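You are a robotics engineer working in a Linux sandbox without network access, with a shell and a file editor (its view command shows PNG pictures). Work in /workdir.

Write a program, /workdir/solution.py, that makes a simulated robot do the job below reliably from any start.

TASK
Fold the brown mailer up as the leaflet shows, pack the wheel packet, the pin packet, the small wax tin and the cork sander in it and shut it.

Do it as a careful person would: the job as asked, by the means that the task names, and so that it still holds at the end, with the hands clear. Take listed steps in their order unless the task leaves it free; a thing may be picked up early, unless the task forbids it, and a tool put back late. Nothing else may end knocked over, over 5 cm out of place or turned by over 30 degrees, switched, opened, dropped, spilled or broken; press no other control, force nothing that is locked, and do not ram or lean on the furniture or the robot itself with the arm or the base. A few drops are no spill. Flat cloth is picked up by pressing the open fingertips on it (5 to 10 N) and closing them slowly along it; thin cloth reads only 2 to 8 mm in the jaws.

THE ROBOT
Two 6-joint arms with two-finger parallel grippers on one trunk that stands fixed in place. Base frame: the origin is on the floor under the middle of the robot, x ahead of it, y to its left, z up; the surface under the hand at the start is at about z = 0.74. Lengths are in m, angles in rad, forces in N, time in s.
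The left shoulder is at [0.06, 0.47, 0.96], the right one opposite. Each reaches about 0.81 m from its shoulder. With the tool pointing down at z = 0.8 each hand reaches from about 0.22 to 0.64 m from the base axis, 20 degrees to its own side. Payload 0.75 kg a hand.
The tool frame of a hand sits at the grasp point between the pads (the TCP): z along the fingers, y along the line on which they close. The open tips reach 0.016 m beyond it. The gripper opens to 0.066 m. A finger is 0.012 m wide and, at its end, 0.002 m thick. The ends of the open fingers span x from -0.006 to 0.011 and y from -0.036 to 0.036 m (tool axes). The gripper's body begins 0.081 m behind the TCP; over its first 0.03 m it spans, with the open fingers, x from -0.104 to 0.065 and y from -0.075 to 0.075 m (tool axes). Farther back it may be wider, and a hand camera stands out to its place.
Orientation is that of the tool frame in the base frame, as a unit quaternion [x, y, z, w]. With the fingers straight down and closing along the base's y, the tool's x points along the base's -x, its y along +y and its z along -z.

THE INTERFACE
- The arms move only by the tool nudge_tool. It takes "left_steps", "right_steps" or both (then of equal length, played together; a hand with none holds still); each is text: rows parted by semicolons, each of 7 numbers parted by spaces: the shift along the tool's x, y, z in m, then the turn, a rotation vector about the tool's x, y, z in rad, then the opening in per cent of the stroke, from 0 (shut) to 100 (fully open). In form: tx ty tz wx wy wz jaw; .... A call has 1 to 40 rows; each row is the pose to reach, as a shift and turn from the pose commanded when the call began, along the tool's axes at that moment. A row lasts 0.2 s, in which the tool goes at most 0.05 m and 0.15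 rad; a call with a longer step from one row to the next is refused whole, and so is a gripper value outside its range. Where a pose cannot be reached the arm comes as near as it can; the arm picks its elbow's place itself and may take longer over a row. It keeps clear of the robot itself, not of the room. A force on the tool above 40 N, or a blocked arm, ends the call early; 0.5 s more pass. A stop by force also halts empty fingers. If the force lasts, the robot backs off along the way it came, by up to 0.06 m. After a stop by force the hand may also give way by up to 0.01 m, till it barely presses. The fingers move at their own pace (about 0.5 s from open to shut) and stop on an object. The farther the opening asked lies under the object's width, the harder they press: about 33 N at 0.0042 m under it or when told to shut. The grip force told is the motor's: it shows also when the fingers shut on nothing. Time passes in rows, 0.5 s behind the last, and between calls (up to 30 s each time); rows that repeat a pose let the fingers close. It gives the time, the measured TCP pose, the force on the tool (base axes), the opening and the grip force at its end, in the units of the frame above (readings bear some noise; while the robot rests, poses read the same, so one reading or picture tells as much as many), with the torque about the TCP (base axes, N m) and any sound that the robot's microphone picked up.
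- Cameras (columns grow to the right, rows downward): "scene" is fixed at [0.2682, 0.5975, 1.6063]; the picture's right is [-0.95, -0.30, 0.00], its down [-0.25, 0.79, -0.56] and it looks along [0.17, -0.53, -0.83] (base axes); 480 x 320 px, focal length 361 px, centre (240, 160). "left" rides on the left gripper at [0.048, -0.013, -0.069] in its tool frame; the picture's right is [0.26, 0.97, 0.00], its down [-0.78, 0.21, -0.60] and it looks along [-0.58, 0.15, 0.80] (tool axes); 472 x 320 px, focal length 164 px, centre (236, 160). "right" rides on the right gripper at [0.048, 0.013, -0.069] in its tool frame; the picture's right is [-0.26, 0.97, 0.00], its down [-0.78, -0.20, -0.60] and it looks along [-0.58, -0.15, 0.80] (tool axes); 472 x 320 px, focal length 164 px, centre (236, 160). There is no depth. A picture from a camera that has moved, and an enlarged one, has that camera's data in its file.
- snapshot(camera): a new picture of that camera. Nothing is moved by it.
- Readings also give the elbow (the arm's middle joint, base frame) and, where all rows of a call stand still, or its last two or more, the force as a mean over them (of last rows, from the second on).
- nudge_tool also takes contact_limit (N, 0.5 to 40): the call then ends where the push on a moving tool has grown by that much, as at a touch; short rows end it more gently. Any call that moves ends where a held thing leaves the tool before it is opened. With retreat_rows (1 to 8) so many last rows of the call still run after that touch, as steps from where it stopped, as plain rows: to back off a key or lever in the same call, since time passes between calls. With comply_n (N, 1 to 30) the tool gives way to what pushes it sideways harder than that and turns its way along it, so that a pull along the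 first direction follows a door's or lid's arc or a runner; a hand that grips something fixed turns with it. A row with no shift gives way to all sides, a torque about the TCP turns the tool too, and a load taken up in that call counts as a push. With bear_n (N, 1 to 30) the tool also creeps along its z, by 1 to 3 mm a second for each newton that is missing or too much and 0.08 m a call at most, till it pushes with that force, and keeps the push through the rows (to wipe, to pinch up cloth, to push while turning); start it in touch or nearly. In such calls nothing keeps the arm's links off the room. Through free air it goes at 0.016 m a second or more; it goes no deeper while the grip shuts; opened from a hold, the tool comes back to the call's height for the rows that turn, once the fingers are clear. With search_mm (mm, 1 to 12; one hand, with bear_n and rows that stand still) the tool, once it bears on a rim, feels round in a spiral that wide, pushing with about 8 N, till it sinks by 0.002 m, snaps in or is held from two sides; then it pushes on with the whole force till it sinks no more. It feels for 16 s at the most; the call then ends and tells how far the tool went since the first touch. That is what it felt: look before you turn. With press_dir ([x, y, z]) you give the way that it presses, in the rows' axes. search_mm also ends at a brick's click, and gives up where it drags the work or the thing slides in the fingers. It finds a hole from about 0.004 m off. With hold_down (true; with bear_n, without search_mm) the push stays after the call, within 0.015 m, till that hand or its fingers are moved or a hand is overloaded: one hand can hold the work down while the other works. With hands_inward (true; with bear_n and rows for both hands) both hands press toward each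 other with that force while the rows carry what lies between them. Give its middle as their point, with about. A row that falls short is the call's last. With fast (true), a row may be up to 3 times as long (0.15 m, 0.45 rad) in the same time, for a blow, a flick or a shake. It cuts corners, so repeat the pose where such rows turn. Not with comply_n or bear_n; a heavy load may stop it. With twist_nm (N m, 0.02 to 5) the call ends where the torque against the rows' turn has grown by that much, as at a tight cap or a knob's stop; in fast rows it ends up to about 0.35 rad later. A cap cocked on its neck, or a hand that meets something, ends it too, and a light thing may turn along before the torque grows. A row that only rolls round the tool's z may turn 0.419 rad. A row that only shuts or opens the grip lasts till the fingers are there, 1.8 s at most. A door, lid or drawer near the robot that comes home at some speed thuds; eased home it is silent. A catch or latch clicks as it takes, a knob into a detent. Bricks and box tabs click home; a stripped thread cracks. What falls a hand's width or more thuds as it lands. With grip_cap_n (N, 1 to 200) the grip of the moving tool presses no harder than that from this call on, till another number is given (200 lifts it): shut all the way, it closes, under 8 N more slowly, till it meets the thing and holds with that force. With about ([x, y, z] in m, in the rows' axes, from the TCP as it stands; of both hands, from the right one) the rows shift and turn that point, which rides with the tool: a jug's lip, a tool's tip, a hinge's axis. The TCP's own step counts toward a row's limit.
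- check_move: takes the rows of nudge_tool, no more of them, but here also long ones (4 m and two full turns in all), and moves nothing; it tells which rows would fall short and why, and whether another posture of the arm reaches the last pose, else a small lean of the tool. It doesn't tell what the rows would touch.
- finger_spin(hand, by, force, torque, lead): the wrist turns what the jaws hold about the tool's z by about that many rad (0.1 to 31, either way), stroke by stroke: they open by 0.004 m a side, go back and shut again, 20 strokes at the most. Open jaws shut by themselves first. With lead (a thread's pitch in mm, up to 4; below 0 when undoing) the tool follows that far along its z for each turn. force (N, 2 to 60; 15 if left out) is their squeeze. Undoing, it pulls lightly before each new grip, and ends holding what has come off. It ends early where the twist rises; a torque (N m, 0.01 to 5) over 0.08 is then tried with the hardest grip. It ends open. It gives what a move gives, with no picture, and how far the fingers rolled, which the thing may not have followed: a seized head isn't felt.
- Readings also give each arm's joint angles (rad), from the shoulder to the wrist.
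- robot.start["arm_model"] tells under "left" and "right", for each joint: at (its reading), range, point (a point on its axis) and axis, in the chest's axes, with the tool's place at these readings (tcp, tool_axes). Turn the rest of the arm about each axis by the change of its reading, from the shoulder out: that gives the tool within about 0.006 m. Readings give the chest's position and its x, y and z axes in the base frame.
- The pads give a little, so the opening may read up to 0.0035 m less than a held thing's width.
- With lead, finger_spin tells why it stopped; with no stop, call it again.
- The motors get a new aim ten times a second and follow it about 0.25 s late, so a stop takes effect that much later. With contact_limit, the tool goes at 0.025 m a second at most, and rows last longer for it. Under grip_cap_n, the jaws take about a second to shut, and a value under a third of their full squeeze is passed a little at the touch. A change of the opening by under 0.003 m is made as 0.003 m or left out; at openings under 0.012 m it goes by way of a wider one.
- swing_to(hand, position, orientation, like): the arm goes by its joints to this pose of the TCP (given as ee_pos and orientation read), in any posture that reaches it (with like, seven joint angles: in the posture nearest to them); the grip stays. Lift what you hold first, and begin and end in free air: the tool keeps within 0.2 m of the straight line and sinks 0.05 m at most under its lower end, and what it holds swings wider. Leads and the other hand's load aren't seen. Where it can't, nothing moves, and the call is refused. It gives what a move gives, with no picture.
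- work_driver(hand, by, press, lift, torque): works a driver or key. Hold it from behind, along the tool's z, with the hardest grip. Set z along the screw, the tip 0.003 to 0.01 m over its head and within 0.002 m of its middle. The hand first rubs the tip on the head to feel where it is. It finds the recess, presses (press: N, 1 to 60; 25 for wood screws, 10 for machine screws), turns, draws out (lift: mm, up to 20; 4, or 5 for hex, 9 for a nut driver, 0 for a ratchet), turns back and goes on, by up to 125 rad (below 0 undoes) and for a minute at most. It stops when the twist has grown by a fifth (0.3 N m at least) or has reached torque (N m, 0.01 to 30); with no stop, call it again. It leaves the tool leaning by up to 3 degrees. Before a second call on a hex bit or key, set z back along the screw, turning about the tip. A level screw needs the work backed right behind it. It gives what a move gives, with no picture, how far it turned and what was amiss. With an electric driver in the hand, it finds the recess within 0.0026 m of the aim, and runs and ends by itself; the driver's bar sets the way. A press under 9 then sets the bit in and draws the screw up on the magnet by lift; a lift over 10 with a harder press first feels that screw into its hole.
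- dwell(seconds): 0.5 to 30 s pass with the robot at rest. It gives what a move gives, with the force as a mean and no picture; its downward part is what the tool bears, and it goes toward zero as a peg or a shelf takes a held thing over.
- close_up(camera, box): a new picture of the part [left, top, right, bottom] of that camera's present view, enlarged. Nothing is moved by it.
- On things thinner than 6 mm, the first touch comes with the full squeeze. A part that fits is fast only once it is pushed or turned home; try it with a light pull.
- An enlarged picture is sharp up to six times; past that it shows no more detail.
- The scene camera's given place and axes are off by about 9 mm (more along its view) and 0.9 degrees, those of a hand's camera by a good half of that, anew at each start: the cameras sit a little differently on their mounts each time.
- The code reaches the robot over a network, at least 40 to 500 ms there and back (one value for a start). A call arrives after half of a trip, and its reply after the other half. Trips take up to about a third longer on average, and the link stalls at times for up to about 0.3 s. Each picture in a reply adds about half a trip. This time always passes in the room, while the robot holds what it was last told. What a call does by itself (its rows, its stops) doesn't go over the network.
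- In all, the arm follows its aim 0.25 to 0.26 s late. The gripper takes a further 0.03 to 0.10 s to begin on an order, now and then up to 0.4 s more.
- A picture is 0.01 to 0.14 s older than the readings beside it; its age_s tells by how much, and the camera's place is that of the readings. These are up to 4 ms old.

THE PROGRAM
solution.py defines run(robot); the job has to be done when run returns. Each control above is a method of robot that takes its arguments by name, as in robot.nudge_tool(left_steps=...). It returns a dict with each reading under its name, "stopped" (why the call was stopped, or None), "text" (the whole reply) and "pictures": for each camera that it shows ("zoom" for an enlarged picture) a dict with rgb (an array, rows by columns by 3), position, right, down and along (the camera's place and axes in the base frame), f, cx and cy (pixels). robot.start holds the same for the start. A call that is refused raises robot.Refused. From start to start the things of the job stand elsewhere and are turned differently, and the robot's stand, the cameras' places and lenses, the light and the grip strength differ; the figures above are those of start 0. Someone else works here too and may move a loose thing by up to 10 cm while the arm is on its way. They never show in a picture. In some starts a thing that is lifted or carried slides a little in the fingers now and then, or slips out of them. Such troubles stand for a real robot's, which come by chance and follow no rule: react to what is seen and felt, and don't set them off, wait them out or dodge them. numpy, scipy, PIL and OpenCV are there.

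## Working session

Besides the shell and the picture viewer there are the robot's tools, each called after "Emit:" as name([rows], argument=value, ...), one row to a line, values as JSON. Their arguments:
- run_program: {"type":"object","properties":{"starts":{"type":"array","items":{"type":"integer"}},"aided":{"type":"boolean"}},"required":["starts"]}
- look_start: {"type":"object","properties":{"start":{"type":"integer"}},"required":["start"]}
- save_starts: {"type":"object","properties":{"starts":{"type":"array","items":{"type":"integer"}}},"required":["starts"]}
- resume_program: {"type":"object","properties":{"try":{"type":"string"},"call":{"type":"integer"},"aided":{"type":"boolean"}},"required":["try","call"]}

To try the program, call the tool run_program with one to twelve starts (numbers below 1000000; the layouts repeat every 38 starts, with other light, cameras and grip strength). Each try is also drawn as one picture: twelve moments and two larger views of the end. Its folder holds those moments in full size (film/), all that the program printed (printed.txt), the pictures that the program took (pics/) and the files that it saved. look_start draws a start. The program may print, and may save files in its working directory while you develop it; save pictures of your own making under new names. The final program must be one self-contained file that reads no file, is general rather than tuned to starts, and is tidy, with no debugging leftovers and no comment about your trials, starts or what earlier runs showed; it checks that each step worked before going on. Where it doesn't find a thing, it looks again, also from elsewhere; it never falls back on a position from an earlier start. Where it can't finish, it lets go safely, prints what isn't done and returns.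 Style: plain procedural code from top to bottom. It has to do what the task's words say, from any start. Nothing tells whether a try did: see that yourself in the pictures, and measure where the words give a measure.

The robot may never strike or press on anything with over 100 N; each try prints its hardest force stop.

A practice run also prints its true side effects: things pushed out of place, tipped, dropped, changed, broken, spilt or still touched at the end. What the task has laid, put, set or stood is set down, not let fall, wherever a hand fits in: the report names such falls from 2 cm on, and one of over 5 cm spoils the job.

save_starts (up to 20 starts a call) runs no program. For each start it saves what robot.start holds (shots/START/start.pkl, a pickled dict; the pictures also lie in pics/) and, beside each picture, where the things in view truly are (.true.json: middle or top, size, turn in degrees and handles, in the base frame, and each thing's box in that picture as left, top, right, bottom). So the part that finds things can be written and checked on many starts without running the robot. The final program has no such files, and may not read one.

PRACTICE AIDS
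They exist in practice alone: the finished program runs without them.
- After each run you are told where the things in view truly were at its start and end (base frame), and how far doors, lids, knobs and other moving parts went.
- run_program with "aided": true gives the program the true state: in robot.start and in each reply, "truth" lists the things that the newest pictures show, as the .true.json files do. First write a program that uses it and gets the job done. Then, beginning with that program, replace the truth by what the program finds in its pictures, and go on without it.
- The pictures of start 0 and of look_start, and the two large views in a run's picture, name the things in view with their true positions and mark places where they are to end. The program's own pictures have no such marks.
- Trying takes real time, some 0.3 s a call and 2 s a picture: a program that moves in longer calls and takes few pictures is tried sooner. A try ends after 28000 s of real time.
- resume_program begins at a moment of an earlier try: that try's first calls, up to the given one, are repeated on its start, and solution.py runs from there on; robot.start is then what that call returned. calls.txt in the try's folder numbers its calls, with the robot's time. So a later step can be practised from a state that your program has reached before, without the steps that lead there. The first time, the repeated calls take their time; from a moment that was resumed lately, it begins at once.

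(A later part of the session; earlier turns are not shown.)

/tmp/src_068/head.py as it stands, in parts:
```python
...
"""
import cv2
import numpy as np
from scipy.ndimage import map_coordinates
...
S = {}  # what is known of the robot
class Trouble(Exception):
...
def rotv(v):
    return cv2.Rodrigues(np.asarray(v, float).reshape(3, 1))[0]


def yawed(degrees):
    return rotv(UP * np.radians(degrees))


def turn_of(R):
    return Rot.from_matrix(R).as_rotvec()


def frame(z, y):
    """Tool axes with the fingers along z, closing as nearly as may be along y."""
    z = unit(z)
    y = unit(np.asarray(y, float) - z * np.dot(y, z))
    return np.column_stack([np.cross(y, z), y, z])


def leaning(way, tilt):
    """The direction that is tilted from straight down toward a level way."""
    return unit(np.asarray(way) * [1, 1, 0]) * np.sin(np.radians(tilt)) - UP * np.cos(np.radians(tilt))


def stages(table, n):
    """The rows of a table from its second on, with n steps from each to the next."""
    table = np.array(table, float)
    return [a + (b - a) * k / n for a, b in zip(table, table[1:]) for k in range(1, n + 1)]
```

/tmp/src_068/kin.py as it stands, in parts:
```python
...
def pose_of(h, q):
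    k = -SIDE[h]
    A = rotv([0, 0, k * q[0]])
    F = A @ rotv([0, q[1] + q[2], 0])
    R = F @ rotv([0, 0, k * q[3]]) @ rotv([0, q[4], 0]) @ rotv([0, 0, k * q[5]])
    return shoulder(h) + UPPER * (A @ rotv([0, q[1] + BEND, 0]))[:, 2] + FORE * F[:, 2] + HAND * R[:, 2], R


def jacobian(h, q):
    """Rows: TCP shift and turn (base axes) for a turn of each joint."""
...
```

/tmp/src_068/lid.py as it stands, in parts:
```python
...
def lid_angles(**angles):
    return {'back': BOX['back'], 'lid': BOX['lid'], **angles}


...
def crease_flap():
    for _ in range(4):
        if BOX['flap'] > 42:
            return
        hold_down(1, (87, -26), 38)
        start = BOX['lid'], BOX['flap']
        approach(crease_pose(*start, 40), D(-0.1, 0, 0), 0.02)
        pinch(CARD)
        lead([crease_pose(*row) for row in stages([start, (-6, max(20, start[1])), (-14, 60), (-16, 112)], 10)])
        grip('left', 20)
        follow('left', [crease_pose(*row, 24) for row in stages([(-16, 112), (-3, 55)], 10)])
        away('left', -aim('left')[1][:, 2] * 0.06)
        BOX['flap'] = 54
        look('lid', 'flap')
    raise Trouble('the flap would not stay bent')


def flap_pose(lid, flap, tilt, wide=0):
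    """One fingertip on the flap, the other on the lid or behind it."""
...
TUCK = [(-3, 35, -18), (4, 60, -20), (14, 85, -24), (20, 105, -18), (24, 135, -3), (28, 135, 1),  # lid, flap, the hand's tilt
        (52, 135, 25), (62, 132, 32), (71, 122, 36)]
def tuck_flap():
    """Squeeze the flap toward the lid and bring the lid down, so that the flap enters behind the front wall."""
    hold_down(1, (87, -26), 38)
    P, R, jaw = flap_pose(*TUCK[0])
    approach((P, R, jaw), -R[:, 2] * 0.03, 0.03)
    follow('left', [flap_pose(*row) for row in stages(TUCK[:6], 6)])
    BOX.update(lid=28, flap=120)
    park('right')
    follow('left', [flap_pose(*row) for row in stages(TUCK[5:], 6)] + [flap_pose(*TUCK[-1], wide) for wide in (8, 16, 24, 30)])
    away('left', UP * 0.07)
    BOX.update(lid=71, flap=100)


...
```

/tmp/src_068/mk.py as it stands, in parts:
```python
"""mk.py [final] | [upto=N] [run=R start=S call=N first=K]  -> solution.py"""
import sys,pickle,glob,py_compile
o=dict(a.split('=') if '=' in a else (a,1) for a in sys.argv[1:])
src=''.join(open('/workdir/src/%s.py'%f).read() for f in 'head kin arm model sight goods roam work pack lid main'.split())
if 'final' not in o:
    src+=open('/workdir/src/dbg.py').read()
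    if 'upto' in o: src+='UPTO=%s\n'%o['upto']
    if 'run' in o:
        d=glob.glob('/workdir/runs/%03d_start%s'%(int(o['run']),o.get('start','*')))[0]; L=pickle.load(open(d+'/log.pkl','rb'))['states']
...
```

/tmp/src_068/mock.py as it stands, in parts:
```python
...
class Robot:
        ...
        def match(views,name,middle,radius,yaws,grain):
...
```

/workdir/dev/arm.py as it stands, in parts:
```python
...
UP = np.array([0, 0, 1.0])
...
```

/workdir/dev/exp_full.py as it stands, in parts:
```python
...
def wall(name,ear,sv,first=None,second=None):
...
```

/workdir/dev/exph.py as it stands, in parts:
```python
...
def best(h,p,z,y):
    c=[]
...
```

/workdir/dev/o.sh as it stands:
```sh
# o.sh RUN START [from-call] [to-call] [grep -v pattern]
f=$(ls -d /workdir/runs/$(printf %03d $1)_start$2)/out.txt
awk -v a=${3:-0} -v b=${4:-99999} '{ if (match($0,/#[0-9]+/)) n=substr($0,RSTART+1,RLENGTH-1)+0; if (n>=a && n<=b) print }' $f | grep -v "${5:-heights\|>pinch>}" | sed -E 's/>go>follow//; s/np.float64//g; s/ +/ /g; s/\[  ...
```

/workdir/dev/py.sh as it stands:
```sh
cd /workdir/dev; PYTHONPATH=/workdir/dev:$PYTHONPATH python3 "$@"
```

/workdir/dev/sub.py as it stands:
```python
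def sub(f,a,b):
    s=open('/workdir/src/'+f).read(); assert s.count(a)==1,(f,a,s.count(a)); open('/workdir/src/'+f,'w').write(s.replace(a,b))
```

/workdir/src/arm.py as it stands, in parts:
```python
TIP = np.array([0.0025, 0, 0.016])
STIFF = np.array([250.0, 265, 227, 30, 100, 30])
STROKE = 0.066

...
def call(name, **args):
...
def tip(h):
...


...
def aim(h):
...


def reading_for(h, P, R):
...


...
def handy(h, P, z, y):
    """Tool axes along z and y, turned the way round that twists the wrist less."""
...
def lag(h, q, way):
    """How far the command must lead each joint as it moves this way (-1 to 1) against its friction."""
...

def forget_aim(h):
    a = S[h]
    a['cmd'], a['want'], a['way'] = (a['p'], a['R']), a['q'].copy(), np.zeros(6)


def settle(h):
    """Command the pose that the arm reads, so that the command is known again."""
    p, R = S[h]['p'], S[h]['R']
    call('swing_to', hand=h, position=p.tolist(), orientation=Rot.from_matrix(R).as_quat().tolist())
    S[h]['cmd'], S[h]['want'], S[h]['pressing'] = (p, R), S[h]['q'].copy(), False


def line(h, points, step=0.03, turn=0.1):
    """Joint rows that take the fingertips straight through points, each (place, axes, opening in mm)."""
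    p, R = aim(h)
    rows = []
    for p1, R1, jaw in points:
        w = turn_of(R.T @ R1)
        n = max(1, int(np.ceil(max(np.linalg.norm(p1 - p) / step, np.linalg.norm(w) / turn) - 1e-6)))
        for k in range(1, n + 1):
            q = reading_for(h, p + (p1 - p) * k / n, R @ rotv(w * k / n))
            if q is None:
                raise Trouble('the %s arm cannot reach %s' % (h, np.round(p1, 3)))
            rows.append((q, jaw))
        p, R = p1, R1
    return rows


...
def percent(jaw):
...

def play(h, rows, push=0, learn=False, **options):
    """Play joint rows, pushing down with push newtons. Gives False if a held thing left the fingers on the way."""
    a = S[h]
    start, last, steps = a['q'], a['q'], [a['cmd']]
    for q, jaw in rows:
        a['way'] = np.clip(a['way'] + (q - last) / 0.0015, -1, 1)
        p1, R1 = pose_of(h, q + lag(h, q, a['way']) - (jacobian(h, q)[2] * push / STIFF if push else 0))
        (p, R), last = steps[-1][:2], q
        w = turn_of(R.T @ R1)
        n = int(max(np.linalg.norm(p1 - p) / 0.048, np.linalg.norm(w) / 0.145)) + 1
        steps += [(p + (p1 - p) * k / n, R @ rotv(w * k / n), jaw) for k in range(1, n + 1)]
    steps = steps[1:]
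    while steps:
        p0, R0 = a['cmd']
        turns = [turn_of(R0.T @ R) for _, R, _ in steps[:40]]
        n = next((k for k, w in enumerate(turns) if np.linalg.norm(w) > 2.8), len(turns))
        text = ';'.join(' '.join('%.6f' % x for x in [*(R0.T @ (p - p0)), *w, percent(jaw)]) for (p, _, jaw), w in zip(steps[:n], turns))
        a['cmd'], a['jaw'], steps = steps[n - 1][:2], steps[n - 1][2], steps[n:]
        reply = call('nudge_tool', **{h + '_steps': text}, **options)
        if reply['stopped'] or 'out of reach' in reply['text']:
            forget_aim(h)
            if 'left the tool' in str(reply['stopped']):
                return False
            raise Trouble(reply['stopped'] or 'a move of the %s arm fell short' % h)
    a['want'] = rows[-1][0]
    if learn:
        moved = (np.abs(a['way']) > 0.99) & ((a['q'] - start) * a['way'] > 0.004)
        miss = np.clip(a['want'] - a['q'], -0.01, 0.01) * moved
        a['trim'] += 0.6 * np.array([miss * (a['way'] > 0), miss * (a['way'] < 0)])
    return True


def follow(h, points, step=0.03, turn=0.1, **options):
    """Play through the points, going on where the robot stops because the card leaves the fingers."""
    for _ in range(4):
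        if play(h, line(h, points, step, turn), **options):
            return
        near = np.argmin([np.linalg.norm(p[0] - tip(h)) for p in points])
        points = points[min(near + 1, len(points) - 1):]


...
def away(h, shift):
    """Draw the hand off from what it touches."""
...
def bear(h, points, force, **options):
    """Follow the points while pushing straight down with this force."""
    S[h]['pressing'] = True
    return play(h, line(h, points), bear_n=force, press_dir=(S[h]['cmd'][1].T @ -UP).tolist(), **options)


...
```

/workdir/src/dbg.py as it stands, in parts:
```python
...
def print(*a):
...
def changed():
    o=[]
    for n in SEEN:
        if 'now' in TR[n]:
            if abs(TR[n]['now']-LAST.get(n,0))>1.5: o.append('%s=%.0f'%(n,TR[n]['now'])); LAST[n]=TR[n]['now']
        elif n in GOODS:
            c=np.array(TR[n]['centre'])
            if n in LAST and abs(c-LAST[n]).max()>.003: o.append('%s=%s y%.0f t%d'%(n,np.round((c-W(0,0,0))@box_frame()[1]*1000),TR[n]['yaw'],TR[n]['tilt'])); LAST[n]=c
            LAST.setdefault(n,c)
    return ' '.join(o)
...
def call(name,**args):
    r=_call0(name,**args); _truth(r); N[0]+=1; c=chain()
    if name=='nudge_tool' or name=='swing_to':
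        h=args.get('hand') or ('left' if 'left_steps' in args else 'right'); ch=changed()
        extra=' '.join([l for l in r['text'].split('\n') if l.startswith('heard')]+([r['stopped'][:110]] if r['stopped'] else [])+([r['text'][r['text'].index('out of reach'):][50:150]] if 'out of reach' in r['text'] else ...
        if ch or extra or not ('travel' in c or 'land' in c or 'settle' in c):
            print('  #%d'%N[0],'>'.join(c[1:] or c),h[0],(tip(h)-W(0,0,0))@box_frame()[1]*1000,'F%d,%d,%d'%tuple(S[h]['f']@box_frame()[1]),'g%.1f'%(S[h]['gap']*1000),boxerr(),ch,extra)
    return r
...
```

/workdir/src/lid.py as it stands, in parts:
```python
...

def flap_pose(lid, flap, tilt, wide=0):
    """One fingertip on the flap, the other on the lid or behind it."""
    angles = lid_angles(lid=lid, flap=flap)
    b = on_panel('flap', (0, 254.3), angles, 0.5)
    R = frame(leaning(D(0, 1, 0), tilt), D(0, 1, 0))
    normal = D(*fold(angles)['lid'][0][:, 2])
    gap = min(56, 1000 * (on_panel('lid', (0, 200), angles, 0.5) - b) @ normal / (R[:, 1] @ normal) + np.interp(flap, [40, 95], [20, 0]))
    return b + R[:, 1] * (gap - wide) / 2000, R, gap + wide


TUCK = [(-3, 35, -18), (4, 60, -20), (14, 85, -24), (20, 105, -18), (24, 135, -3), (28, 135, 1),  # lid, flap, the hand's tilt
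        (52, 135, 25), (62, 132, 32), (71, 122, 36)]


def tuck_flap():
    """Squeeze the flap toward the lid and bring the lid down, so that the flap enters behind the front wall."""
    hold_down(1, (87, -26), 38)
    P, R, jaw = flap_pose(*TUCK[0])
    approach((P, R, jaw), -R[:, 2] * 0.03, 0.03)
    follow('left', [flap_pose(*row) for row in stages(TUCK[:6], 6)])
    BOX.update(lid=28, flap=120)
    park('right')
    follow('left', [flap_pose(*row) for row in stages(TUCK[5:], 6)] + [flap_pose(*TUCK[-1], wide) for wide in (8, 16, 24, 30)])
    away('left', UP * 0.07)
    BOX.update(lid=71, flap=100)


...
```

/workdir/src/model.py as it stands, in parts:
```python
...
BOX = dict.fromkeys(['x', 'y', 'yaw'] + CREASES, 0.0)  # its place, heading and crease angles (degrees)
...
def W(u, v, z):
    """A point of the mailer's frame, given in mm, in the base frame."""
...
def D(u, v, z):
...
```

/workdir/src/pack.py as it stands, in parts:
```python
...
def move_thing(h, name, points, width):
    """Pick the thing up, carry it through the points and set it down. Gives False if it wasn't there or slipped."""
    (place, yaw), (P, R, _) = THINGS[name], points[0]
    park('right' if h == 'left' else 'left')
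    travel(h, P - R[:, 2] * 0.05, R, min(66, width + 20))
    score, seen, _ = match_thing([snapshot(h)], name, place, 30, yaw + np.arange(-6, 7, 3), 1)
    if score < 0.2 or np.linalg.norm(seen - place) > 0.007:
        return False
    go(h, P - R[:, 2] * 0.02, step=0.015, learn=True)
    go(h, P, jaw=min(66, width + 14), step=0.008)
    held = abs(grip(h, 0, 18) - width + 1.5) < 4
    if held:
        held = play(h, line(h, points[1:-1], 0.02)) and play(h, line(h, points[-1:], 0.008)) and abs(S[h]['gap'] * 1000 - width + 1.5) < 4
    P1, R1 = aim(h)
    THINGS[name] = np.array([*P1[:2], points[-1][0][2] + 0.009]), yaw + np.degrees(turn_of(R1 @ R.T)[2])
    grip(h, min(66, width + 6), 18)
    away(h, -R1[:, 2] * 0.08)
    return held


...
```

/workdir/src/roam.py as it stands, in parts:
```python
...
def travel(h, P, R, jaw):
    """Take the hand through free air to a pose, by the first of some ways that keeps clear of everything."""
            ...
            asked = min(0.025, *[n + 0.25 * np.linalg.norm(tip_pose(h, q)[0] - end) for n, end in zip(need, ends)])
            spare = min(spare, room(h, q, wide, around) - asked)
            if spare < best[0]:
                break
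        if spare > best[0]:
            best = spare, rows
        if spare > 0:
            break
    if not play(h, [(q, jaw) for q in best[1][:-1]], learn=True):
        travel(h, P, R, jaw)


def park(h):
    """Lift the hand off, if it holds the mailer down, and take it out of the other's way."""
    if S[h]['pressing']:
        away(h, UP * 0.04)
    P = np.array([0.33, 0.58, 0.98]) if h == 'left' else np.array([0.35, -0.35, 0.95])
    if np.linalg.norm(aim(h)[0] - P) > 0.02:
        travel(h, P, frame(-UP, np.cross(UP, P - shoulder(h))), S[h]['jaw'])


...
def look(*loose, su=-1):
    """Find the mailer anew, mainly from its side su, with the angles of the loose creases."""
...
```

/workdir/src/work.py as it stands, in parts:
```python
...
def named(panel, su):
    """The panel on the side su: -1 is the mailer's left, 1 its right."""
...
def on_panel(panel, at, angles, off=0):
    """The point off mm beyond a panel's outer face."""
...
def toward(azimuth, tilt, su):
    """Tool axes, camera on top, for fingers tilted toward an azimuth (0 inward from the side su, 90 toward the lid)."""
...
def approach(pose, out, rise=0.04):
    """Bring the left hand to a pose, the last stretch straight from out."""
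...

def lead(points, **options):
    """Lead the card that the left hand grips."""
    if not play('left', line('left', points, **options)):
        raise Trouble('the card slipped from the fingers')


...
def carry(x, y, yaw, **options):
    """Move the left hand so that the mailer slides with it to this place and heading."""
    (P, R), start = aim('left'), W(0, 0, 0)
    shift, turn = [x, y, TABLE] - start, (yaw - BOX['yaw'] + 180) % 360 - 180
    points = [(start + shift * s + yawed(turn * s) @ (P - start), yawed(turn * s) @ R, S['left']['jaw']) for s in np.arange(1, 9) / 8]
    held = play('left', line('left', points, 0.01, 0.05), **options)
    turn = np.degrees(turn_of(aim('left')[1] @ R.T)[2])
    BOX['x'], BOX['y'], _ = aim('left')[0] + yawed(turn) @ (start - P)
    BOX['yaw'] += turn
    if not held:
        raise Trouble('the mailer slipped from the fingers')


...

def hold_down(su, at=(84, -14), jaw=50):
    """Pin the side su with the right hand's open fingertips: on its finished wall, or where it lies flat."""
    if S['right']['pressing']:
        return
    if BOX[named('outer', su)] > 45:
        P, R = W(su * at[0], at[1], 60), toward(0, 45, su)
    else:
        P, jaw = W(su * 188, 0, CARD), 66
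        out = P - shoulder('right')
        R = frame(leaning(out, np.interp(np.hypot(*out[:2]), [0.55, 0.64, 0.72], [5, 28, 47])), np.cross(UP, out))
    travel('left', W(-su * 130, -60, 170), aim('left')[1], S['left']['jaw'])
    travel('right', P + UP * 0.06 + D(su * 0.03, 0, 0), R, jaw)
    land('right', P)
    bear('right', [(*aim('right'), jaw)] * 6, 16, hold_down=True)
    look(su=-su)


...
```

```bash
cd /workdir; cat > /tmp/e.py <<'EOF'
from sub import sub
sub('arm.py','''def play(h, rows, push=0, learn=False, **options):
    """Play joint rows, pushing down with push newtons. Gives False if a held thing left the fingers on the way."""
    a = S[h]
    start, last, steps = a['q'], a['q'], [a['cmd']]
    for q, jaw in rows:
        a['way'] = np.clip(a['way'] + (q - last) / 0.0015, -1, 1)
        p1, R1 = pose_of(h, q + lag(h, q, a['way']) - (jacobian(h, q)[2] * push / STIFF if push else 0))
        (p, R), last = steps[-1][:2], q
        w = turn_of(R.T @ R1)
        n = int(max(np.linalg.norm(p1 - p) / 0.048, np.linalg.norm(w) / 0.145)) + 1
        steps += [(p + (p1 - p) * k / n, R @ rotv(w * k / n), jaw) for k in range(1, n + 1)]
    steps = steps[1:]
    while steps:
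        p0, R0 = a['cmd']
        turns = [turn_of(R0.T @ R) for _, R, _ in steps[:40]]
        n = next((k for k, w in enumerate(turns) if np.linalg.norm(w) > 2.8), len(turns))
        text = ';'.join(' '.join('%.6f' % x for x in [*(R0.T @ (p - p0)), *w, percent(jaw)]) for (p, _, jaw), w in zip(steps[:n], turns))
        a['cmd'], a['jaw'], steps = steps[n - 1][:2], steps[n - 1][2], steps[n:]
        reply = call('nudge_tool', **{h + '_steps': text}, **options)
        if reply['stopped'] or 'out of reach' in reply['text']:
            forget_aim(h)
            if 'left the tool' in str(reply['stopped']):
                return False
            raise Trouble(reply['stopped'] or 'a move of the %s arm fell short' % h)
''','''def play(h, rows, holding=False, learn=False, **options):
    """Play joint rows. Where the robot stops because a thing leaves the fingers, go on; or, if it was to be held, give False."""
    a = S[h]
    start, last, steps, stops = a['q'], a['q'], [], 0
    for q, jaw in rows:
        a['way'], last = np.clip(a['way'] + (q - last) / 0.0015, -1, 1), q
        steps.append((*pose_of(h, q + lag(h, q, a['way'])), jaw))
    while steps:
        (p0, R0), steps = a['cmd'], spaced(*a['cmd'], steps, 0.048, 0.145)
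        turns = [turn_of(R0.T @ R) for _, R, _ in steps[:40]]
        n = next((k for k, w in enumerate(turns) if np.linalg.norm(w) > 2.8), len(turns))
        text = ';'.join(' '.join('%.6f' % x for x in [*(R0.T @ (p - p0)), *w, percent(jaw)]) for (p, _, jaw), w in zip(steps[:n], turns))
        a['cmd'], a['jaw'] = steps[n - 1][:2], steps[n - 1][2]
        reply = call('nudge_tool', **{h + '_steps': text}, **options)
        if reply['stopped'] or 'out of reach' in reply['text']:
            forget_aim(h)
            stops += 1
            if 'left the tool' not in str(reply['stopped']) or stops > 12:
                raise Trouble(reply['stopped'] or 'a move of the %s arm fell short' % h)
            if holding:
                return False
            n = min(int(re.search(r'row (\\d+)', reply['stopped'])[1]), len(steps) - 1)
        steps = steps[n:]
''')
sub('arm.py','''def line(h, points, step=0.03, turn=0.1):
    """Joint rows that take the fingertips straight through points, each (place, axes, opening in mm)."""
    p, R = aim(h)
    rows = []
    for p1, R1, jaw in points:
        w = turn_of(R.T @ R1)
        n = max(1, int(np.ceil(max(np.linalg.norm(p1 - p) / step, np.linalg.norm(w) / turn) - 1e-6)))
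        for k in range(1, n + 1):
            q = reading_for(h, p + (p1 - p) * k / n, R @ rotv(w * k / n))
            if q is None:
                raise Trouble('the %s arm cannot reach %s' % (h, np.round(p1, 3)))
            rows.append((q, jaw))
        p, R = p1, R1
    return rows
''','''def spaced(p, R, points, step, turn):
    """The way from a pose straight through points, each (place, axes, opening in mm), in steps of at most this size."""
    steps = []
    for p1, R1, jaw in points:
        w = turn_of(R.T @ R1)
        n = max(1, int(np.ceil(max(np.linalg.norm(p1 - p) / step, np.linalg.norm(w) / turn) - 1e-6)))
        steps += [(p + (p1 - p) * k / n, R @ rotv(w * k / n), jaw) for k in range(1, n + 1)]
        p, R = p1, R1
    return steps


def line(h, points, step=0.03, turn=0.1):
    """Joint rows that take the fingertips straight through the points."""
    rows = [(reading_for(h, P, R), jaw) for P, R, jaw in spaced(*aim(h), points, step, turn)]
    if any(q is None for q, _ in rows):
        raise Trouble('the %s arm cannot reach %s' % (h, np.round(points[-1][0], 3)))
    return rows
''')
sub('arm.py','''    """Play through the points, going on where the robot stops because the card leaves the fingers."""
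    for _ in range(4):
        if play(h, line(h, points, step, turn), **options):
            return
        near = np.argmin([np.linalg.norm(p[0] - tip(h)) for p in points])
        points = points[min(near + 1, len(points) - 1):]
''','''    return play(h, line(h, points, step, turn), **options)
''')
sub('arm.py',"return play(h, line(h, points), bear_n=force,","return follow(h, points, holding=True, bear_n=force,")
sub('arm.py',"STIFF = np.array([250.0, 265, 227, 30, 100, 30])\n","")
sub('head.py',"import cv2\n","import re\n\nimport cv2\n")
sub('roam.py','''    if not play(h, [(q, jaw) for q in best[1][:-1]], learn=True):
        travel(h, P, R, jaw)
''','''    play(h, [(q, jaw) for q in best[1][:-1]], learn=True)
''')
sub('work.py','''def lead(points, **options):
    """Lead the card that the left hand grips."""
    if not play('left', line('left', points, **options)):''','''def lead(points):
    """Lead the card that the left hand grips."""
    if not follow('left', points, holding=True):''')
sub('work.py',"held = play('left', line('left', points, 0.01, 0.05), **options)","held = follow('left', points, 0.01, 0.05, holding=True, **options)")
sub('pack.py',"held = play(h, line(h, points[1:-1], 0.02)) and play(h, line(h, points[-1:], 0.008)) and","held = follow(h, points[1:-1], 0.02, holding=True) and follow(h, points[-1:], 0.008, holding=True) and")
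sub('lid.py','''def flap_pose(lid, flap, tilt, wide=0):''','''def flap_pose(lid, flap, tilt):''')
sub('lid.py','''    return b + R[:, 1] * (gap - wide) / 2000, R, gap + wide
''','''    return b + R[:, 1] * gap / 2000, R, gap


def shutting_pose(lid, v, z):
    """One fingertip on the lid, the other clear of the flap and the front wall."""
    a, b = on_panel('lid', (0, 194), lid_angles(lid=lid), 0.5), W(0, v, z)
    return (a + b) / 2, frame(np.cross(a - b, D(1, 0, 0)), a - b), np.linalg.norm(a - b) * 1000
''')
sub('lid.py','''(20, 105, -18), (24, 135, -3), (28, 135, 1),  # lid, flap, the hand's tilt
        (52, 135, 25), (62, 132, 32), (71, 122, 36)]
''','''(20, 105, -18), (24, 127, -3), (28, 127, 1),  # lid, flap, the hand's tilt
        (52, 127, 25), (62, 127, 34), (69, 120, 38)]
SHUT = [(69, -44, 69), (73, -60, 70), (80, -78, 66), (87, -83, 60)]  # lid, and the place of the outer fingertip
''')
sub('lid.py','''[flap_pose(*TUCK[-1], wide) for wide in (8, 16, 24, 30)])''','''[shutting_pose(*row) for row in stages(SHUT, 5)])''')
sub('lid.py',"BOX.update(lid=71, flap=100)","BOX.update(lid=85, flap=92)")
EOF
dev/py.sh /tmp/e.py; grep -n "push" src/*.py | head; python3 src/mk.py run=73 start=28 call=1022 first=20 fine=tuck_flap:3
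```

```text
src/arm.py:161:    """Follow the points while pushing straight down with this force."""
src/work.py:327:    for push in (10, 16, 22):
src/work.py:328:        bear('left', [(*aim('left'), 0)] * 6, push)
```

Emit:
resume_program(try="073_start28", call=1022, aided=true)

```text
start 28: the program ran to its end; ended at 2663 s after 535 calls; force stops 0; side effects: none; picture: runs/074_start28/film.png
truly, at the start (base frame, m): brown mailer middle [0.343, 0.082, 0.741], turned -127.0 degrees; wheel packet middle [0.423, -0.213, 0.765], turned -54.0 degrees; brown mailer inside top [0.346, 0.08, 0.743], turned -127.0 degrees; pin packet middle [0.369, -0.259, 0.765], turned -41.0 degrees; small wax tin middle [0.36, -0.143, 0.765], turned -138.0 degrees; cork sander middle [0.307, -0.191, 0.765], turned -60.0 degrees; goods board middle [0.366, -0.2, 0.748], turned -138.0 degrees; brown mailer back wall middle [0.412, 0.031, 0.741], turned to -0.0 degrees (shut 90.0, open 0.0); brown mailer right lid wing middle [0.419, -0.102, 0.741], turned to 0.0 degrees (shut 90.0, open 0.0); brown mailer front wall middle [0.275, 0.133, 0.741], turned to 0.0 degrees (shut 90.0, open 0.0); brown mailer right outer wall middle [0.27, -0.016, 0.741], turned to -0.0 degrees (shut 90.0, open 0.0); brown mailer right back ear middle [0.342, -0.06, 0.741], turned to 0.0 degrees (shut 90.0, open 0.0); brown mailer left outer wall middle [0.416, 0.18, 0.741], turned to -0.0 degrees (shut 90.0, open 0.0); brown mailer right wall top middle [0.251, -0.042, 0.741], turned to 0.0 degrees (shut 90.0, open 0.0); brown mailer left back ear middle [0.479, 0.124, 0.741], turned to 0.0 degrees (shut 90.0, open 0.0); brown mailer lid middle [0.479, -0.019, 0.741], turned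 to -0.0 degrees (shut 90.0, open 0.0)
truly, at the end (base frame, m): brown mailer middle [0.262, 0.205, 0.741], turned -78.0 degrees; wheel packet middle [0.232, 0.25, 0.752], turned -81.0 degrees; brown mailer inside top [0.266, 0.206, 0.743], turned -78.0 degrees; small wax tin middle [0.305, 0.173, 0.752], turned 149.0 degrees; cork sander middle [0.253, 0.165, 0.752], turned -76.0 degrees; goods board middle [0.366, -0.2, 0.748], turned -138.0 degrees; brown mailer left lid wing middle [0.242, 0.285, 0.815], turned to 89.7 degrees (shut 90.0, open 0.0); brown mailer left wall top middle [0.243, 0.294, 0.799], turned to 90.6 degrees (shut 90.0, open 0.0); brown mailer left outer wall middle [0.242, 0.297, 0.771], turned to 89.5 degrees (shut 90.0, open 0.0); brown mailer lid middle [0.273, 0.208, 0.832], turned to 52.4 degrees (shut 90.0, open 0.0); brown mailer back wall middle [0.317, 0.217, 0.771], turned to 91.3 degrees (shut 90.0, open 0.0); brown mailer tuck flap middle [0.211, 0.194, 0.848], turned to 76.9 degrees (shut 90.0, open 0.0)
truly, parts that move: brown mailer back wall turns from 90 (shut) to 0 (open) degrees: -0 at the start, -0 to 91.3 on the way, 91.3 at the end; brown mailer right lid wing turns from 90 (shut) to 0 (open) degrees: 0 at the start, 0 to 155.4 on the way, 89.7 at the end; brown mailer front wall turns from 90 (shut) to 0 (open) degrees: 0 at the start, 0 to 91.3 on the way, 90.8 at the end; brown mailer right outer wall turns from 90 (shut) to 0 (open) degrees: -0 at the start, -0 to 90.5 on the way, 89.6 at the end; brown mailer right back ear turns from 90 (shut) to 0 (open) degrees: 0 at the start, 0 to 0 on the way, 0 at the end; brown mailer left outer wall turns from 90 (shut) to 0 (open) degrees: -0 at the start, -0 to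 90.4 on the way, 89.5 at the end; brown mailer right wall top turns from 90 (shut) to 0 (open) degrees: 0 at the start, 0 to 94.7 on the way, 94.2 at the end; brown mailer left back ear turns from 90 (shut) to 0 (open) degrees: 0 at the start, 0 to 0 on the way, 0 at the end
Trouble: the lid would not stay shut
Trouble: a move of the left arm fell short
Trouble: a move of the left arm fell short
Not done: shut the lid
```

```bash
cd /workdir; dev/o.sh 74 28 1022 1062 | head -0; sed -E 's/(wheel packet|pin packet|small wax tin|cork sander)=\[[^]]*\] y-?[0-9]+ t[0-9]+ ?//g' runs/074_start28/out.txt | head -40 | sed -E 's/>go>follow//; s/ +/ /g' | cut -c1-150
```

```text
#1022 STEP shut_lid
 #1023 tuck_flap>approach>travel l [ 0.4 76.3 246.7] F-4,-10,-3 g38.0 | box -1 -1 -0 y-1 t0 topR=94 innerR=86 wingR=89 flap=54 front=90 back=89 wingL=
 #1024 tuck_flap>approach l [ -1. 78.5 220.4] F6,11,1 g38.0 | box -1 -1 -0 y-1 t0 
 #1025 tuck_flap>approach l [ 1. 69.4 197.2] F5,11,0 g38.0 | box -1 -1 -0 y-1 t0 
 #1026 tuck_flap>approach l [ 0.8 67.8 190.3] F5,9,0 g38.0 | box -1 -1 -0 y-1 t0 
 #1027 tuck_flap>follow l [ 0.5 55.7 184.8] F5,9,1 g41.0 | box -1 -1 -0 y-1 t0 
 #1028 tuck_flap>follow l [ 0.6 44. 179.5] F5,9,1 g41.0 | box -1 -1 -0 y-1 t0 flap=58 lid=2 
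 #1029 tuck_flap>follow l [ 0.5 31.4 170.5] F3,8,3 g41.0 | box -1 -1 -0 y-1 t0 flap=69 lid=6 
 #1030 tuck_flap>follow l [ 0.4 21.6 154.4] F0,3,5 g44.3 | box -1 -1 -0 y-1 t0 flap=89 lid=10 back=91 
 #1031 tuck_flap>follow l [ 0.4 17. 153.2] F2,8,3 g41.4 | box -1 -1 -0 y-1 t0 flap=91 wingR=92 lid=12 
 #1032 tuck_flap>follow l [ 0.6 13.8 147. ] F2,6,3 g41.4 | box -1 -1 -0 y-1 t0 flap=99 wingR=94 lid=14 
 #1033 tuck_flap>follow l [ 0.5 12.6 144.7] F-1,-2,1 g34.0 | box -1 -1 -0 y-1 t0 flap=109 wingR=96 lid=16 stopped in row 3 (left hand): the held thing
 #1034 tuck_flap>follow l [ 0.8 13.8 147.5] F2,6,1 g34.2 | box -1 -1 -0 y-1 t0 flap=106 
 #1035 tuck_flap>follow l [ 0.8 14.6 147.6] F-1,-2,0 g30.0 | box -1 -1 -0 y0 t0 flap=113 stopped in row 3 (left hand): the held thing left the tool; t
 #1036 tuck_flap>follow l [ 0.9 14.5 147.8] F0,2,1 g30.0 | box -1 -1 -0 y0 t0 
 #1037 tuck_flap>follow l [ 1. 12.4 144.6] F3,7,2 g30.1 | box -1 -1 -0 y0 t0 flap=116 
 #1038 tuck_flap>follow l [ 1.1 11. 142.6] F3,8,2 g30.2 | box -1 -1 -0 y0 t0 flap=118 lid=18 
 #1039 tuck_flap>park>away r [ 88.5 -16.3 67.6] F-7,6,-5 g50.2 | box 4 -6 -0 y1 t0 wingR=92 lid=16 
 #1040 tuck_flap>park>away>settle r [ 90.3 -17. 63.2] F5,-4,5 g50.2 | box 4 -6 -0 y1 t0 wingR=90 
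 #1042 tuck_flap>follow l [ 4.3 -4.7 133.3] F4,3,4 g30.2 | box 4 -6 -0 y0 t0 flap=124 lid=26 
 #1043 tuck_flap>follow l [ 2.8 -16.2 114.9] F4,2,1 g30.1 | box 3 -6 -0 y1 t0 flap=131 lid=39 
 #1044 tuck_flap>follow l [ 3.2 -20.9 105.6] F0,0,6 g30.4 | box 3 -5 -0 y0 t0 lid=46 
 #1045 tuck_flap>follow l [ 3.8 -22.5 98.4] F0,0,5 g30.4 | box 3 -2 -0 y1 t0 lid=52 
 #1046 tuck_flap>follow l [ 3. -24.8 94.1] F1,0,5 g30.5 | box 3 -2 -0 y1 t0 lid=55 
 #1047 tuck_flap>follow l [ 2.5 -26.5 88.6] F1,0,5 g32.2 | box 2 0 -0 y0 t0 flap=127 lid=60 
 #1048 tuck_flap>follow l [ 4.4 -28.2 90.4] F0,0,-2 g40.7 | box 5 4 -0 y0 t0 flap=108 
 #1049 tuck_flap>follow l [ 4.5 -35.1 86.2] F-3,-4,2 g45.2 | box 5 4 -0 y-1 t0 flap=89 lid=64 
 #1050 tuck_flap>follow l [ 4.1 -41.1 82.3] F-3,-3,2 g55.6 | box 5 2 -0 y0 t0 flap=77 lid=68 
 #1051 tuck_flap>follow l [ 3.2 -45.3 78. ] F-5,-4,2 g58.6 | box 2 -1 -0 y-1 t0 lid=72 
 #1052 tuck_flap>follow l [ 3.5 -47.1 72.2] F-3,-4,2 g61.7 | box 1 -2 -0 y-1 t0 lid=77 
 #1053 tuck_flap>away l [ 2.6 -48.5 114. ] F0,0,-3 g61.8 | box 1 -12 -0 y0 t0 lid=46 
 #1054 tuck_flap>away l [ 2.5 -49.6 141.7] F0,0,-3 g61.8 | box 1 -12 -0 y0 t0 lid=42 
 #1055 look>gaze>travel l [ -20.6 -104.3 166.6] F5,2,-2 g65.8 | box -1 -15 -0 y0 t0 
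 #1058 look>gaze>travel l [-126.4 15.2 179.1] F0,-4,0 g65.8 | box -1 -15 -0 y0 t0 innerL=88 
#1060 LOOK ok (797, 36) 0.394 0.234 -447.7 | box -1 1 -0 y-0 t0 lid=44(42) flap=74(76)
 #1070 tuck_flap>hold_down>bear>follow r [ 81. -26.4 59.9] F1,0,11 g37.3 | box 2 1 -0 y1 t0 wingR=102 
 #1074 tuck_flap>hold_down>look>gaze>travel l [-163.4 13.1 223.9] F-1,-4,-2 g65.8 | box 2 1 -0 y1 t0 wingR=103 outerR=90 
#1076 LOOK ok (789, 15) 0.395 0.231 -446.8 | box -1 0 -0 y-0 t0 wingR=90(103)
 #1078 tuck_flap>approach l [ 0.3 77.7 223.1] F5,9,0 g37.8 | box -1 0 -0 y-0 t0 
 #1079 tuck_flap>approach l [ -0. 70.6 198.9] F4,9,0 g37.8 | box -1 0 -0 y-0 t0 
```

```bash
cd /workdir; cat > /tmp/e.py <<'EOF'
from sub import sub
sub('arm.py','''def forget_aim(h):
    a = S[h]
    a['cmd'], a['want'], a['way'] = (a['p'], a['R']), a['q'].copy(), np.zeros(6)


def settle(h):
    """Command the pose that the arm reads, so that the command is known again."""
    p, R = S[h]['p'], S[h]['R']
    call('swing_to', hand=h, position=p.tolist(), orientation=Rot.from_matrix(R).as_quat().tolist())
    S[h]['cmd'], S[h]['want'], S[h]['pressing'] = (p, R), S[h]['q'].copy(), False
''','''def settle(h):
    """Command the pose that the arm reads, so that the command is known again."""
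    a = S[h]
    a['cmd'], a['want'], a['pressing'] = (a['p'], a['R']), a['q'].copy(), False
    call('swing_to', hand=h, position=a['p'].tolist(), orientation=Rot.from_matrix(a['R']).as_quat().tolist())
''')
sub('arm.py',"            forget_aim(h)\n","            settle(h)\n")
sub('lid.py','''(4, 60, -20), (14, 85, -24), (20, 105, -18), (24, 127, -3), (28, 127, 1),  # lid''','''(4, 60, -20), (12, 85, -24), (14, 105, -20), (14, 125, -13), (16, 125, -11),  # lid''')
sub('lid.py',"(52, 127, 25), (62, 127, 34), (69, 120, 38)]","(52, 125, 24), (62, 125, 33), (69, 120, 38)]")
sub('lid.py','''    BOX.update(lid=28, flap=120)
    park('right')
    follow('left', [flap_pose(*row) for row in stages(TUCK[5:], 6)] + [shutting_pose(*row) for row in stages(SHUT, 5)])
''','''    BOX.update(lid=16, flap=120)
    park('right')
    follow('left', [flap_pose(*row) for row in stages(TUCK[5:], 6)])
    lower = UP * (aim('left')[0] - tip('left'))  # by which the lid holds the hand back
    follow('left', [(P + lower, R, jaw) for P, R, jaw in [flap_pose(*TUCK[-1])] * 4 + [shutting_pose(*row) for row in stages(SHUT, 5)]])
''')
s=open('/workdir/src/lid.py').read().replace("hold_down(1, (87, -26), 38)","hold_down(1, (88, -32), 30)"); open('/workdir/src/lid.py','w').write(s)
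sub('dbg.py',"r['stopped'][:110]","r['stopped'].replace('the commanded pose is now the measured one','').replace('stopped in ','').replace(' hand)',')')[:90]")
sub('dbg.py',"if n in LAST and abs(c-LAST[n]).max()>.003: o.append('%s=%s y%.0f t%d'%(n,","c2=(c-TR['brown mailer']['centre'])@yawed(TR['brown mailer']['yaw']) if 'brown mailer' in TR else c\n            if n in LAST and abs(c-LAST[n]).max()>.003 and abs(c2-LAST[n+'2']).max()>.003: o.append('%s=%s y%.0f t%d'%(n[:5],")
sub('dbg.py',"TR[n]['tilt'])); LAST[n]=c\n            LAST.setdefault(n,c)","TR[n]['tilt'])); LAST[n]=c; LAST[n+'2']=c2\n            LAST.setdefault(n,c); LAST.setdefault(n+'2',c2)")
EOF
dev/py.sh /tmp/e.py; grep -n "STEP\|LOOK" runs/073_start28/out.txt | sed -n '/#9[0-9][0-9]/p;/#10[0-2][0-9]/p' | cut -c1-120
```

```text
16:#914 LOOK ok (896, 54) 0.393 0.235 -285.0 | box 1 0 -0 y0 t0 
23:#927 LOOK ok (915, 37) 0.393 0.236 -285.1 | box 1 -0 -0 y0 t0 wingR=54(53)
29:#939 LOOK ok (954, 2) 0.396 0.236 -286.3 | box 0 -0 -0 y-1 t0 wingR=91(90)
30:#939 STEP move_mailer -1 (0.43, 0.28, -10) (0.4, 0.23, -88)
32:#948 LOOK ok (872, 33) 0.392 0.230 -286.4 | box 0 -1 -0 y-1 t0 
42:#964 LOOK ok (1077, 42) 0.403 0.230 -447.2 | box -0 -0 -0 y0 t0 
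43:#964 STEP fold_wing -1
47:#978 LOOK ok (1030, 46) 0.406 0.233 -447.4 | box -1 0 -0 y0 t0 
55:#991 LOOK ok (926, 78) 0.408 0.234 -447.9 | box 0 -0 -0 y-0 t0 wingL=54(52)
61:#1003 LOOK BAD (926, 44) 0.409 0.235 -448.1 | box -0 0 -0 y0 t0 wingL=92(90)
62:#1006 LOOK ok (1407, 64) 0.409 0.235 -448.0 | box -0 0 -0 y0 t0 wingL=91
63:#1006 STEP crease_flap
73:#1022 LOOK ok (1077, 20) 0.410 0.234 -448.3 | box -1 -1 -0 y-1 t0 lid=-1(-1) flap=52(54)
74:#1022 STEP shut_lid
```

```bash
cd /workdir; cat > /tmp/e.py <<'EOF'
from sub import sub
sub('work.py','''def hold_down(su, at=(84, -14), jaw=50):
    """Pin the side su with the right hand's open fingertips: on its finished wall, or where it lies flat."""
    if S['right']['pressing']:
        return
    if BOX[named('outer', su)] > 45:
        P, R = W(su * at[0], at[1], 60), toward(0, 45, su)
''','''def hold_down(su, at=(84, -14), jaw=50):
    """Pin the side su with the right hand's open fingertips: on its finished wall, or where it lies flat."""
    if S['right']['pressing']:
        if S.get('hold') == (su, at):
            return
        away('right', UP * 0.04)
    S['hold'] = su, at
    if BOX[named('outer', su)] > 45:
        P, R = W(su * at[0], at[1], 60), toward(0, 45, su)
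''')
EOF
dev/py.sh /tmp/e.py; python3 src/mk.py run=73 start=28 call=1022 first=20 fine=tuck_flap:6
```

```text
(no output)
```

Emit:
resume_program(try="073_start28", call=1022, aided=true)

```text
start 28: the program ran to its end; ended at 1964 s after 50 calls; force stops 0; side effects: none; picture: runs/075_start28/film.png
truly, at the start (base frame, m): brown mailer middle [0.343, 0.082, 0.741], turned -127.0 degrees; wheel packet middle [0.423, -0.213, 0.765], turned -54.0 degrees; brown mailer inside top [0.346, 0.08, 0.743], turned -127.0 degrees; pin packet middle [0.369, -0.259, 0.765], turned -41.0 degrees; small wax tin middle [0.36, -0.143, 0.765], turned -138.0 degrees; cork sander middle [0.307, -0.191, 0.765], turned -60.0 degrees; goods board middle [0.366, -0.2, 0.748], turned -138.0 degrees; brown mailer back wall middle [0.412, 0.031, 0.741], turned to -0.0 degrees (shut 90.0, open 0.0); brown mailer right lid wing middle [0.419, -0.102, 0.741], turned to 0.0 degrees (shut 90.0, open 0.0); brown mailer front wall middle [0.275, 0.133, 0.741], turned to 0.0 degrees (shut 90.0, open 0.0); brown mailer right outer wall middle [0.27, -0.016, 0.741], turned to -0.0 degrees (shut 90.0, open 0.0); brown mailer right back ear middle [0.342, -0.06, 0.741], turned to 0.0 degrees (shut 90.0, open 0.0); brown mailer left outer wall middle [0.416, 0.18, 0.741], turned to -0.0 degrees (shut 90.0, open 0.0); brown mailer right wall top middle [0.251, -0.042, 0.741], turned to 0.0 degrees (shut 90.0, open 0.0); brown mailer left back ear middle [0.479, 0.124, 0.741], turned to 0.0 degrees (shut 90.0, open 0.0); brown mailer lid middle [0.479, -0.019, 0.741], turned to -0.0 degrees (shut 90.0, open 0.0)
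truly, at the end (base frame, m): goods board middle [0.366, -0.2, 0.748], turned -138.0 degrees; brown mailer left wall top middle [0.401, 0.312, 0.799], turned to 91.4 degrees (shut 90.0, open 0.0); brown mailer left outer wall middle [0.401, 0.316, 0.771], turned to 89.5 degrees (shut 90.0, open 0.0); brown mailer left lid wing middle [0.4, 0.304, 0.781], turned to 90.1 degrees (shut 90.0, open 0.0); brown mailer lid middle [0.404, 0.222, 0.802], turned to 85.7 degrees (shut 90.0, open 0.0); brown mailer tuck flap middle [0.35, 0.221, 0.78], turned to 93.7 degrees (shut 90.0, open 0.0); brown mailer front wall middle [0.347, 0.221, 0.77], turned to 89.3 degrees (shut 90.0, open 0.0); brown mailer back wall middle [0.46, 0.224, 0.771], turned to 91.3 degrees (shut 90.0, open 0.0)
truly, parts that move: brown mailer back wall turns from 90 (shut) to 0 (open) degrees: -0 at the start, -0 to 91.3 on the way, 91.3 at the end; brown mailer right lid wing turns from 90 (shut) to 0 (open) degrees: 0 at the start, 0 to 89.4 on the way, 89.3 at the end; brown mailer front wall turns from 90 (shut) to 0 (open) degrees: 0 at the start, 0 to 90 on the way, 89.3 at the end; brown mailer right outer wall turns from 90 (shut) to 0 (open) degrees: -0 at the start, -0 to 90.5 on the way, 89.5 at the end; brown mailer right back ear turns from 90 (shut) to 0 (open) degrees: 0 at the start, 0 to 0 on the way, 0 at the end; brown mailer left outer wall turns from 90 (shut) to 0 (open) degrees: -0 at the start, -0 to 89.5 on the way, 89.5 at the end; brown mailer right wall top turns from 90 (shut) to 0 (open) degrees: 0 at the start, 0 to 94.2 on the way, 93.3 at the end; brown mailer left back ear turns from 90 (shut) to 0 (open) degrees: 0 at the start, 0 to 0 on the way, 0 at the end
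The mailer is folded, packed and shut.
```

```bash
cd /workdir; dev/o.sh 75 28 1022 1085
```

```text
#1022 STEP shut_lid
 #1023 tuck_flap>hold_down>away r [87.6 -15.9 71.5] F-8,5,-3 g50.2 | box 9 -3 -0 y0 t0 topR=93 outerR=90 innerR=86 wingR=89 front=90 back=89 flap=53 w
 #1026 tuck_flap>hold_down>travel r [118.4 -31.6 121.9] F-8,7,-1 g30.4 | box 14 -5 -0 y0 t0 earFL=90 
 #1035 tuck_flap>hold_down>bear>follow r [82.8 -29.7 56.8] F2,-1,8 g30.4 | box 13 -4 -0 y0 t0 
 #1036 tuck_flap>hold_down>look>gaze>travel l [-20.9 -138.9 210.1] F4,1,-2 g66.0 | box 12 -4 -0 y0 t0 innerL=88 
#1041 LOOK ok (976, 51) 0.407 0.222 -448.3 | box -0 0 -0 y-1 t0 
 #1043 tuck_flap>approach l [-1.9 77.7 219.6] F6,11,2 g38.0 | box -1 0 -0 y-1 t0 
 #1044 tuck_flap>approach l [-0.4 67.1 189.2] F6,10,0 g38.0 | box -1 0 -0 y-1 t0 
 #1045 tuck_flap>follow l [1.9 43.6 178.8] F4,9,0 g41.0 | box -1 0 -0 y-1 t0 flap=57 lid=3 
 #1046 tuck_flap>follow l [1.5 24.6 160.9] F0,2,5 g41.0 | box -1 0 -0 y-1 t0 flap=80 lid=10 
 #1047 tuck_flap>follow l [1. 21.9 152.4] F5,6,4 g38.5 | box -1 0 -0 y-1 t0 flap=97 
 #1048 tuck_flap>follow l [0.6 25.9 147.2] F0,1,3 g31.4 | box -1 0 -0 y0 t0 flap=117 back=91 row 6 (left): the held thing left the tool; 
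 #1050 tuck_flap>follow l [0.4 25.1 147.1] F1,1,0 g31.1 | box -1 0 -0 y0 t0 
 #1051 tuck_flap>follow l [0.1 22.2 144.4] F5,6,3 g31.2 | box -2 0 -0 y0 t0 flap=120 lid=11 
 #1052 tuck_flap>park>away r [74. -29.5 67.2] F-3,1,-2 g30.4 | box 1 -1 -0 y0 t0 
 #1054 tuck_flap>park>travel r [569.5 -74.2 209.7] F-3,5,0 g30.4 | box 2 -3 -0 y1 t0 lid=9 
 #1055 tuck_flap>follow l [1.6 -0.6 131.6] F4,4,4 g31.2 | box 2 -3 -0 y1 t0 flap=124 lid=26 
 #1056 tuck_flap>follow l [1.5 -18.8 107.9] F4,1,3 g31.6 | box 2 -2 1 y1 t0 flap=127 lid=46 
 #1057 tuck_flap>follow l [1.6 -24.9 94.5] F1,0,5 g31.7 | box 2 0 -0 y1 t0 lid=56 
 #1058 tuck_flap>follow l [1.9 -29.2 83.3] F1,1,3 g33.8 | box 2 1 -0 y0 t0 flap=121 lid=64 
 #1059 tuck_flap>follow l [-1.2 -34.6 76.1] F0,-1,0 g37.6 | box -0 3 -0 y-1 t0 flap=103 lid=71 
 #1060 tuck_flap>follow l [0.2 -44.6 72.2] F-3,-2,1 g53.4 | box -0 1 -0 y0 t0 flap=101 lid=76 
 #1061 tuck_flap>follow l [0.8 -51.3 64.2] F-3,-3,3 g60.8 | box 1 -2 -0 y0 t0 flap=96 lid=84 
 #1062 tuck_flap>follow l [0.7 -51.6 62.7] F-3,-3,4 g60.8 | box 1 -2 -0 y0 t0 lid=85 
 #1063 tuck_flap>away l [-0.6 -55.2 127.1] F0,0,-3 g60.6 | box -0 -3 -0 y0 t0 flap=94 
 #1064 look>gaze>travel l [-20. -103.9 159.4] F5,2,-1 g65.6 | box -0 -3 -0 y0 t0 outerL=90 
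#1069 LOOK ok (825, 3) 0.403 0.222 -448.0 | box -0 1 -0 y-0 t0 lid=87(86) flap=117(94)
The mailer is folded, packed and shut.
```

```bash
cd /workdir; cat > /tmp/e.py <<'EOF'
from sub import sub
s=open('/workdir/src/lid.py').read()
i=s.index('TUCK = ')
s=s[:i]+'''FOLD_IN = [(-3, 35, -18), (4, 60, -20), (12, 85, -24), (14, 105, -20), (14, 125, -13), (16, 125, -11)]  # lid, flap, the hand's tilt
LOWER = [(52, 125, 24), (62, 125, 33), (69, 120, 38)]
SHUT = [(69, -44, 69), (73, -60, 70), (80, -78, 66), (87, -83, 60)]  # lid, and the place of the outer fingertip


def tuck_flap():
    """Squeeze the flap toward the lid and bring the lid down, so that the flap enters behind the front wall."""
    hold_down(1, (88 if BOX['lid'] < 15 else 94, -32), 30)
    path = np.array(FOLD_IN, float)
    if BOX['lid'] > 8:
        path[:2, 1] = 50, 75
        path += np.outer(np.maximum(0, min(BOX['lid'], 48) + np.array([-4, 2, 4, 4, 0, 0]) - path[:, 0]), [1, 0, 1])
    P, R, jaw = flap_pose(*path[0])
    approach((P, R, jaw), -R[:, 2] * 0.03, 0.03)
    follow('left', [flap_pose(*row) for row in stages(path, 6)])
    BOX.update(lid=path[-1, 0], flap=120)
    park('right')
    follow('left', [flap_pose(*row) for row in stages([path[-1]] + LOWER, 6)])
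    lower = UP * (aim('left')[0] - tip('left'))  # by which the lid holds the hand back
    follow('left', [(P + lower, R, jaw) for P, R, jaw in [flap_pose(*LOWER[-1])] * 4 + [shutting_pose(*row) for row in stages(SHUT, 5)]])
    away('left', D(0, 0.02, 0.07))
    BOX.update(lid=85, flap=92)


def press_lid():
    P = W(0, -38, 62)
    R = handy('left', P, leaning(D(0, 1, 0), 5), D(1, 0, 0))
    travel('left', P + UP * 0.08, R, 40)
    follow('left', [(P + UP * z, R, 40) for z in np.arange(0.05, 0.001, -0.003)])
    bear('left', [(*aim('left'), 40)] * 8, 12)
    away('left', UP * 0.08)
    BOX.update(lid=90, flap=90)


def shut_lid():
    """The lid springs half open unless the flap is inside the front wall."""
    for _ in range(6):
        tucked = BOX['lid'] > 60
        press_lid() if tucked else tuck_flap()
        look('lid', 'flap')
        if tucked and BOX['lid'] > 86:
            return
    raise Trouble('the lid would not stay shut')


'''
s=s.replace("        press_lid() if tucked else tuck_flap()\n","        if tucked:\n            press_lid()\n        else:\n            tuck_flap()\n")
open('/workdir/src/lid.py','w').write(s)
sub('roam.py','''def park(h):
    """Lift the hand off, if it holds the mailer down, and take it out of the other's way."""
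    if S[h]['pressing']:
        away(h, UP * 0.04)
''','''def lift_off(h):
    if S[h]['pressing']:
        settle(h)
        away(h, UP * 0.035)


def park(h):
    """Take the hand out of the other's way."""
    lift_off(h)
''')
sub('work.py','''    if S['right']['pressing']:
        if S.get('hold') == (su, at):
            return
        away('right', UP * 0.04)
    S['hold'] = su, at
''','''    if S['right']['pressing'] and S['hold'] == (su, at):
        return
    lift_off('right')
    S['hold'] = su, at
''')
EOF
dev/py.sh /tmp/e.py; python3 src/mk.py; python3 src/mock.py 36 2>&1 | tail -12 | cut -c1-200
```

```text
   325 left fold_ears>approach>travel leaflet [0.6 0.5 0.8] [-0.2  1.   0.9  0.6  1.7  0.9]
   326 left fold_ears>approach>go leaflet [0.6 0.5 0.8] [-0.2  1.1  0.9  0.6  1.7  0.9]
   328 left fold_ears leaflet [0.5 0.4 0.8] [0.  0.5 2.2 1.4 0.5 0.8]
   387 left finish_side>roll_side>approach>go leaflet [0.6 0.5 0.8] [-0.3  1.1  0.9  0.7  1.7  2.2]
   1012 left crease_flap>lead otherarm [0.5 0.2 0.9] [ 0.9  0.6  2.2 -2.2  1.5  1.3]
   1013 left crease_flap>grip otherarm [0.5 0.2 0.9] [ 0.9  0.6  2.2 -2.2  1.5  1.3]
   1014 left crease_flap otherarm [0.4 0.2 0.9] [ 0.8  0.2  2.1 -1.3  0.7  0.3]
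   The mailer is folded, packed and shut.
ok 36 1051 calls 170 pics 1853 s 16 cpu
```

```bash
cd /workdir; cat > dev/t.py <<'EOF'
"""t.py RUN : calls per step, troubles, bad looks"""
import sys,glob,re
for d in sorted(glob.glob('/workdir/runs/%03d_start*'%int(sys.argv[1]))):
    try: L=open(d+'/out.txt').read().split('\n')
    except OSError: print(d,'no out'); continue
    o=[]; n=0; bad=0
    for l in L:
        m=re.match(r'\s*#(\d+)',l)
        if m: n=int(m[1])
        if ' STEP ' in l:
            w=l.split(); o.append('%s@%d'%(w[2].replace('_side','').replace('raise_','').replace('fold_','').replace('_mailer','').replace('slide_',''),n))
        elif l.startswith('Trouble'): o.append('\n   !!%d %s\n  '%(n,l[9:100]))
        elif 'LOOK BAD' in l: bad+=1
        elif l.startswith(('Not','The mailer','While')): o.append('\n   => '+l[:70])
        elif ' CAL ' in l: o.append(re.sub(r' +',' ',l)[:150]+'\n  ')
    print(d.split('/')[-1],' '.join(o),'| end',n,'badlooks',bad)
EOF
```

```text
(no output)
```

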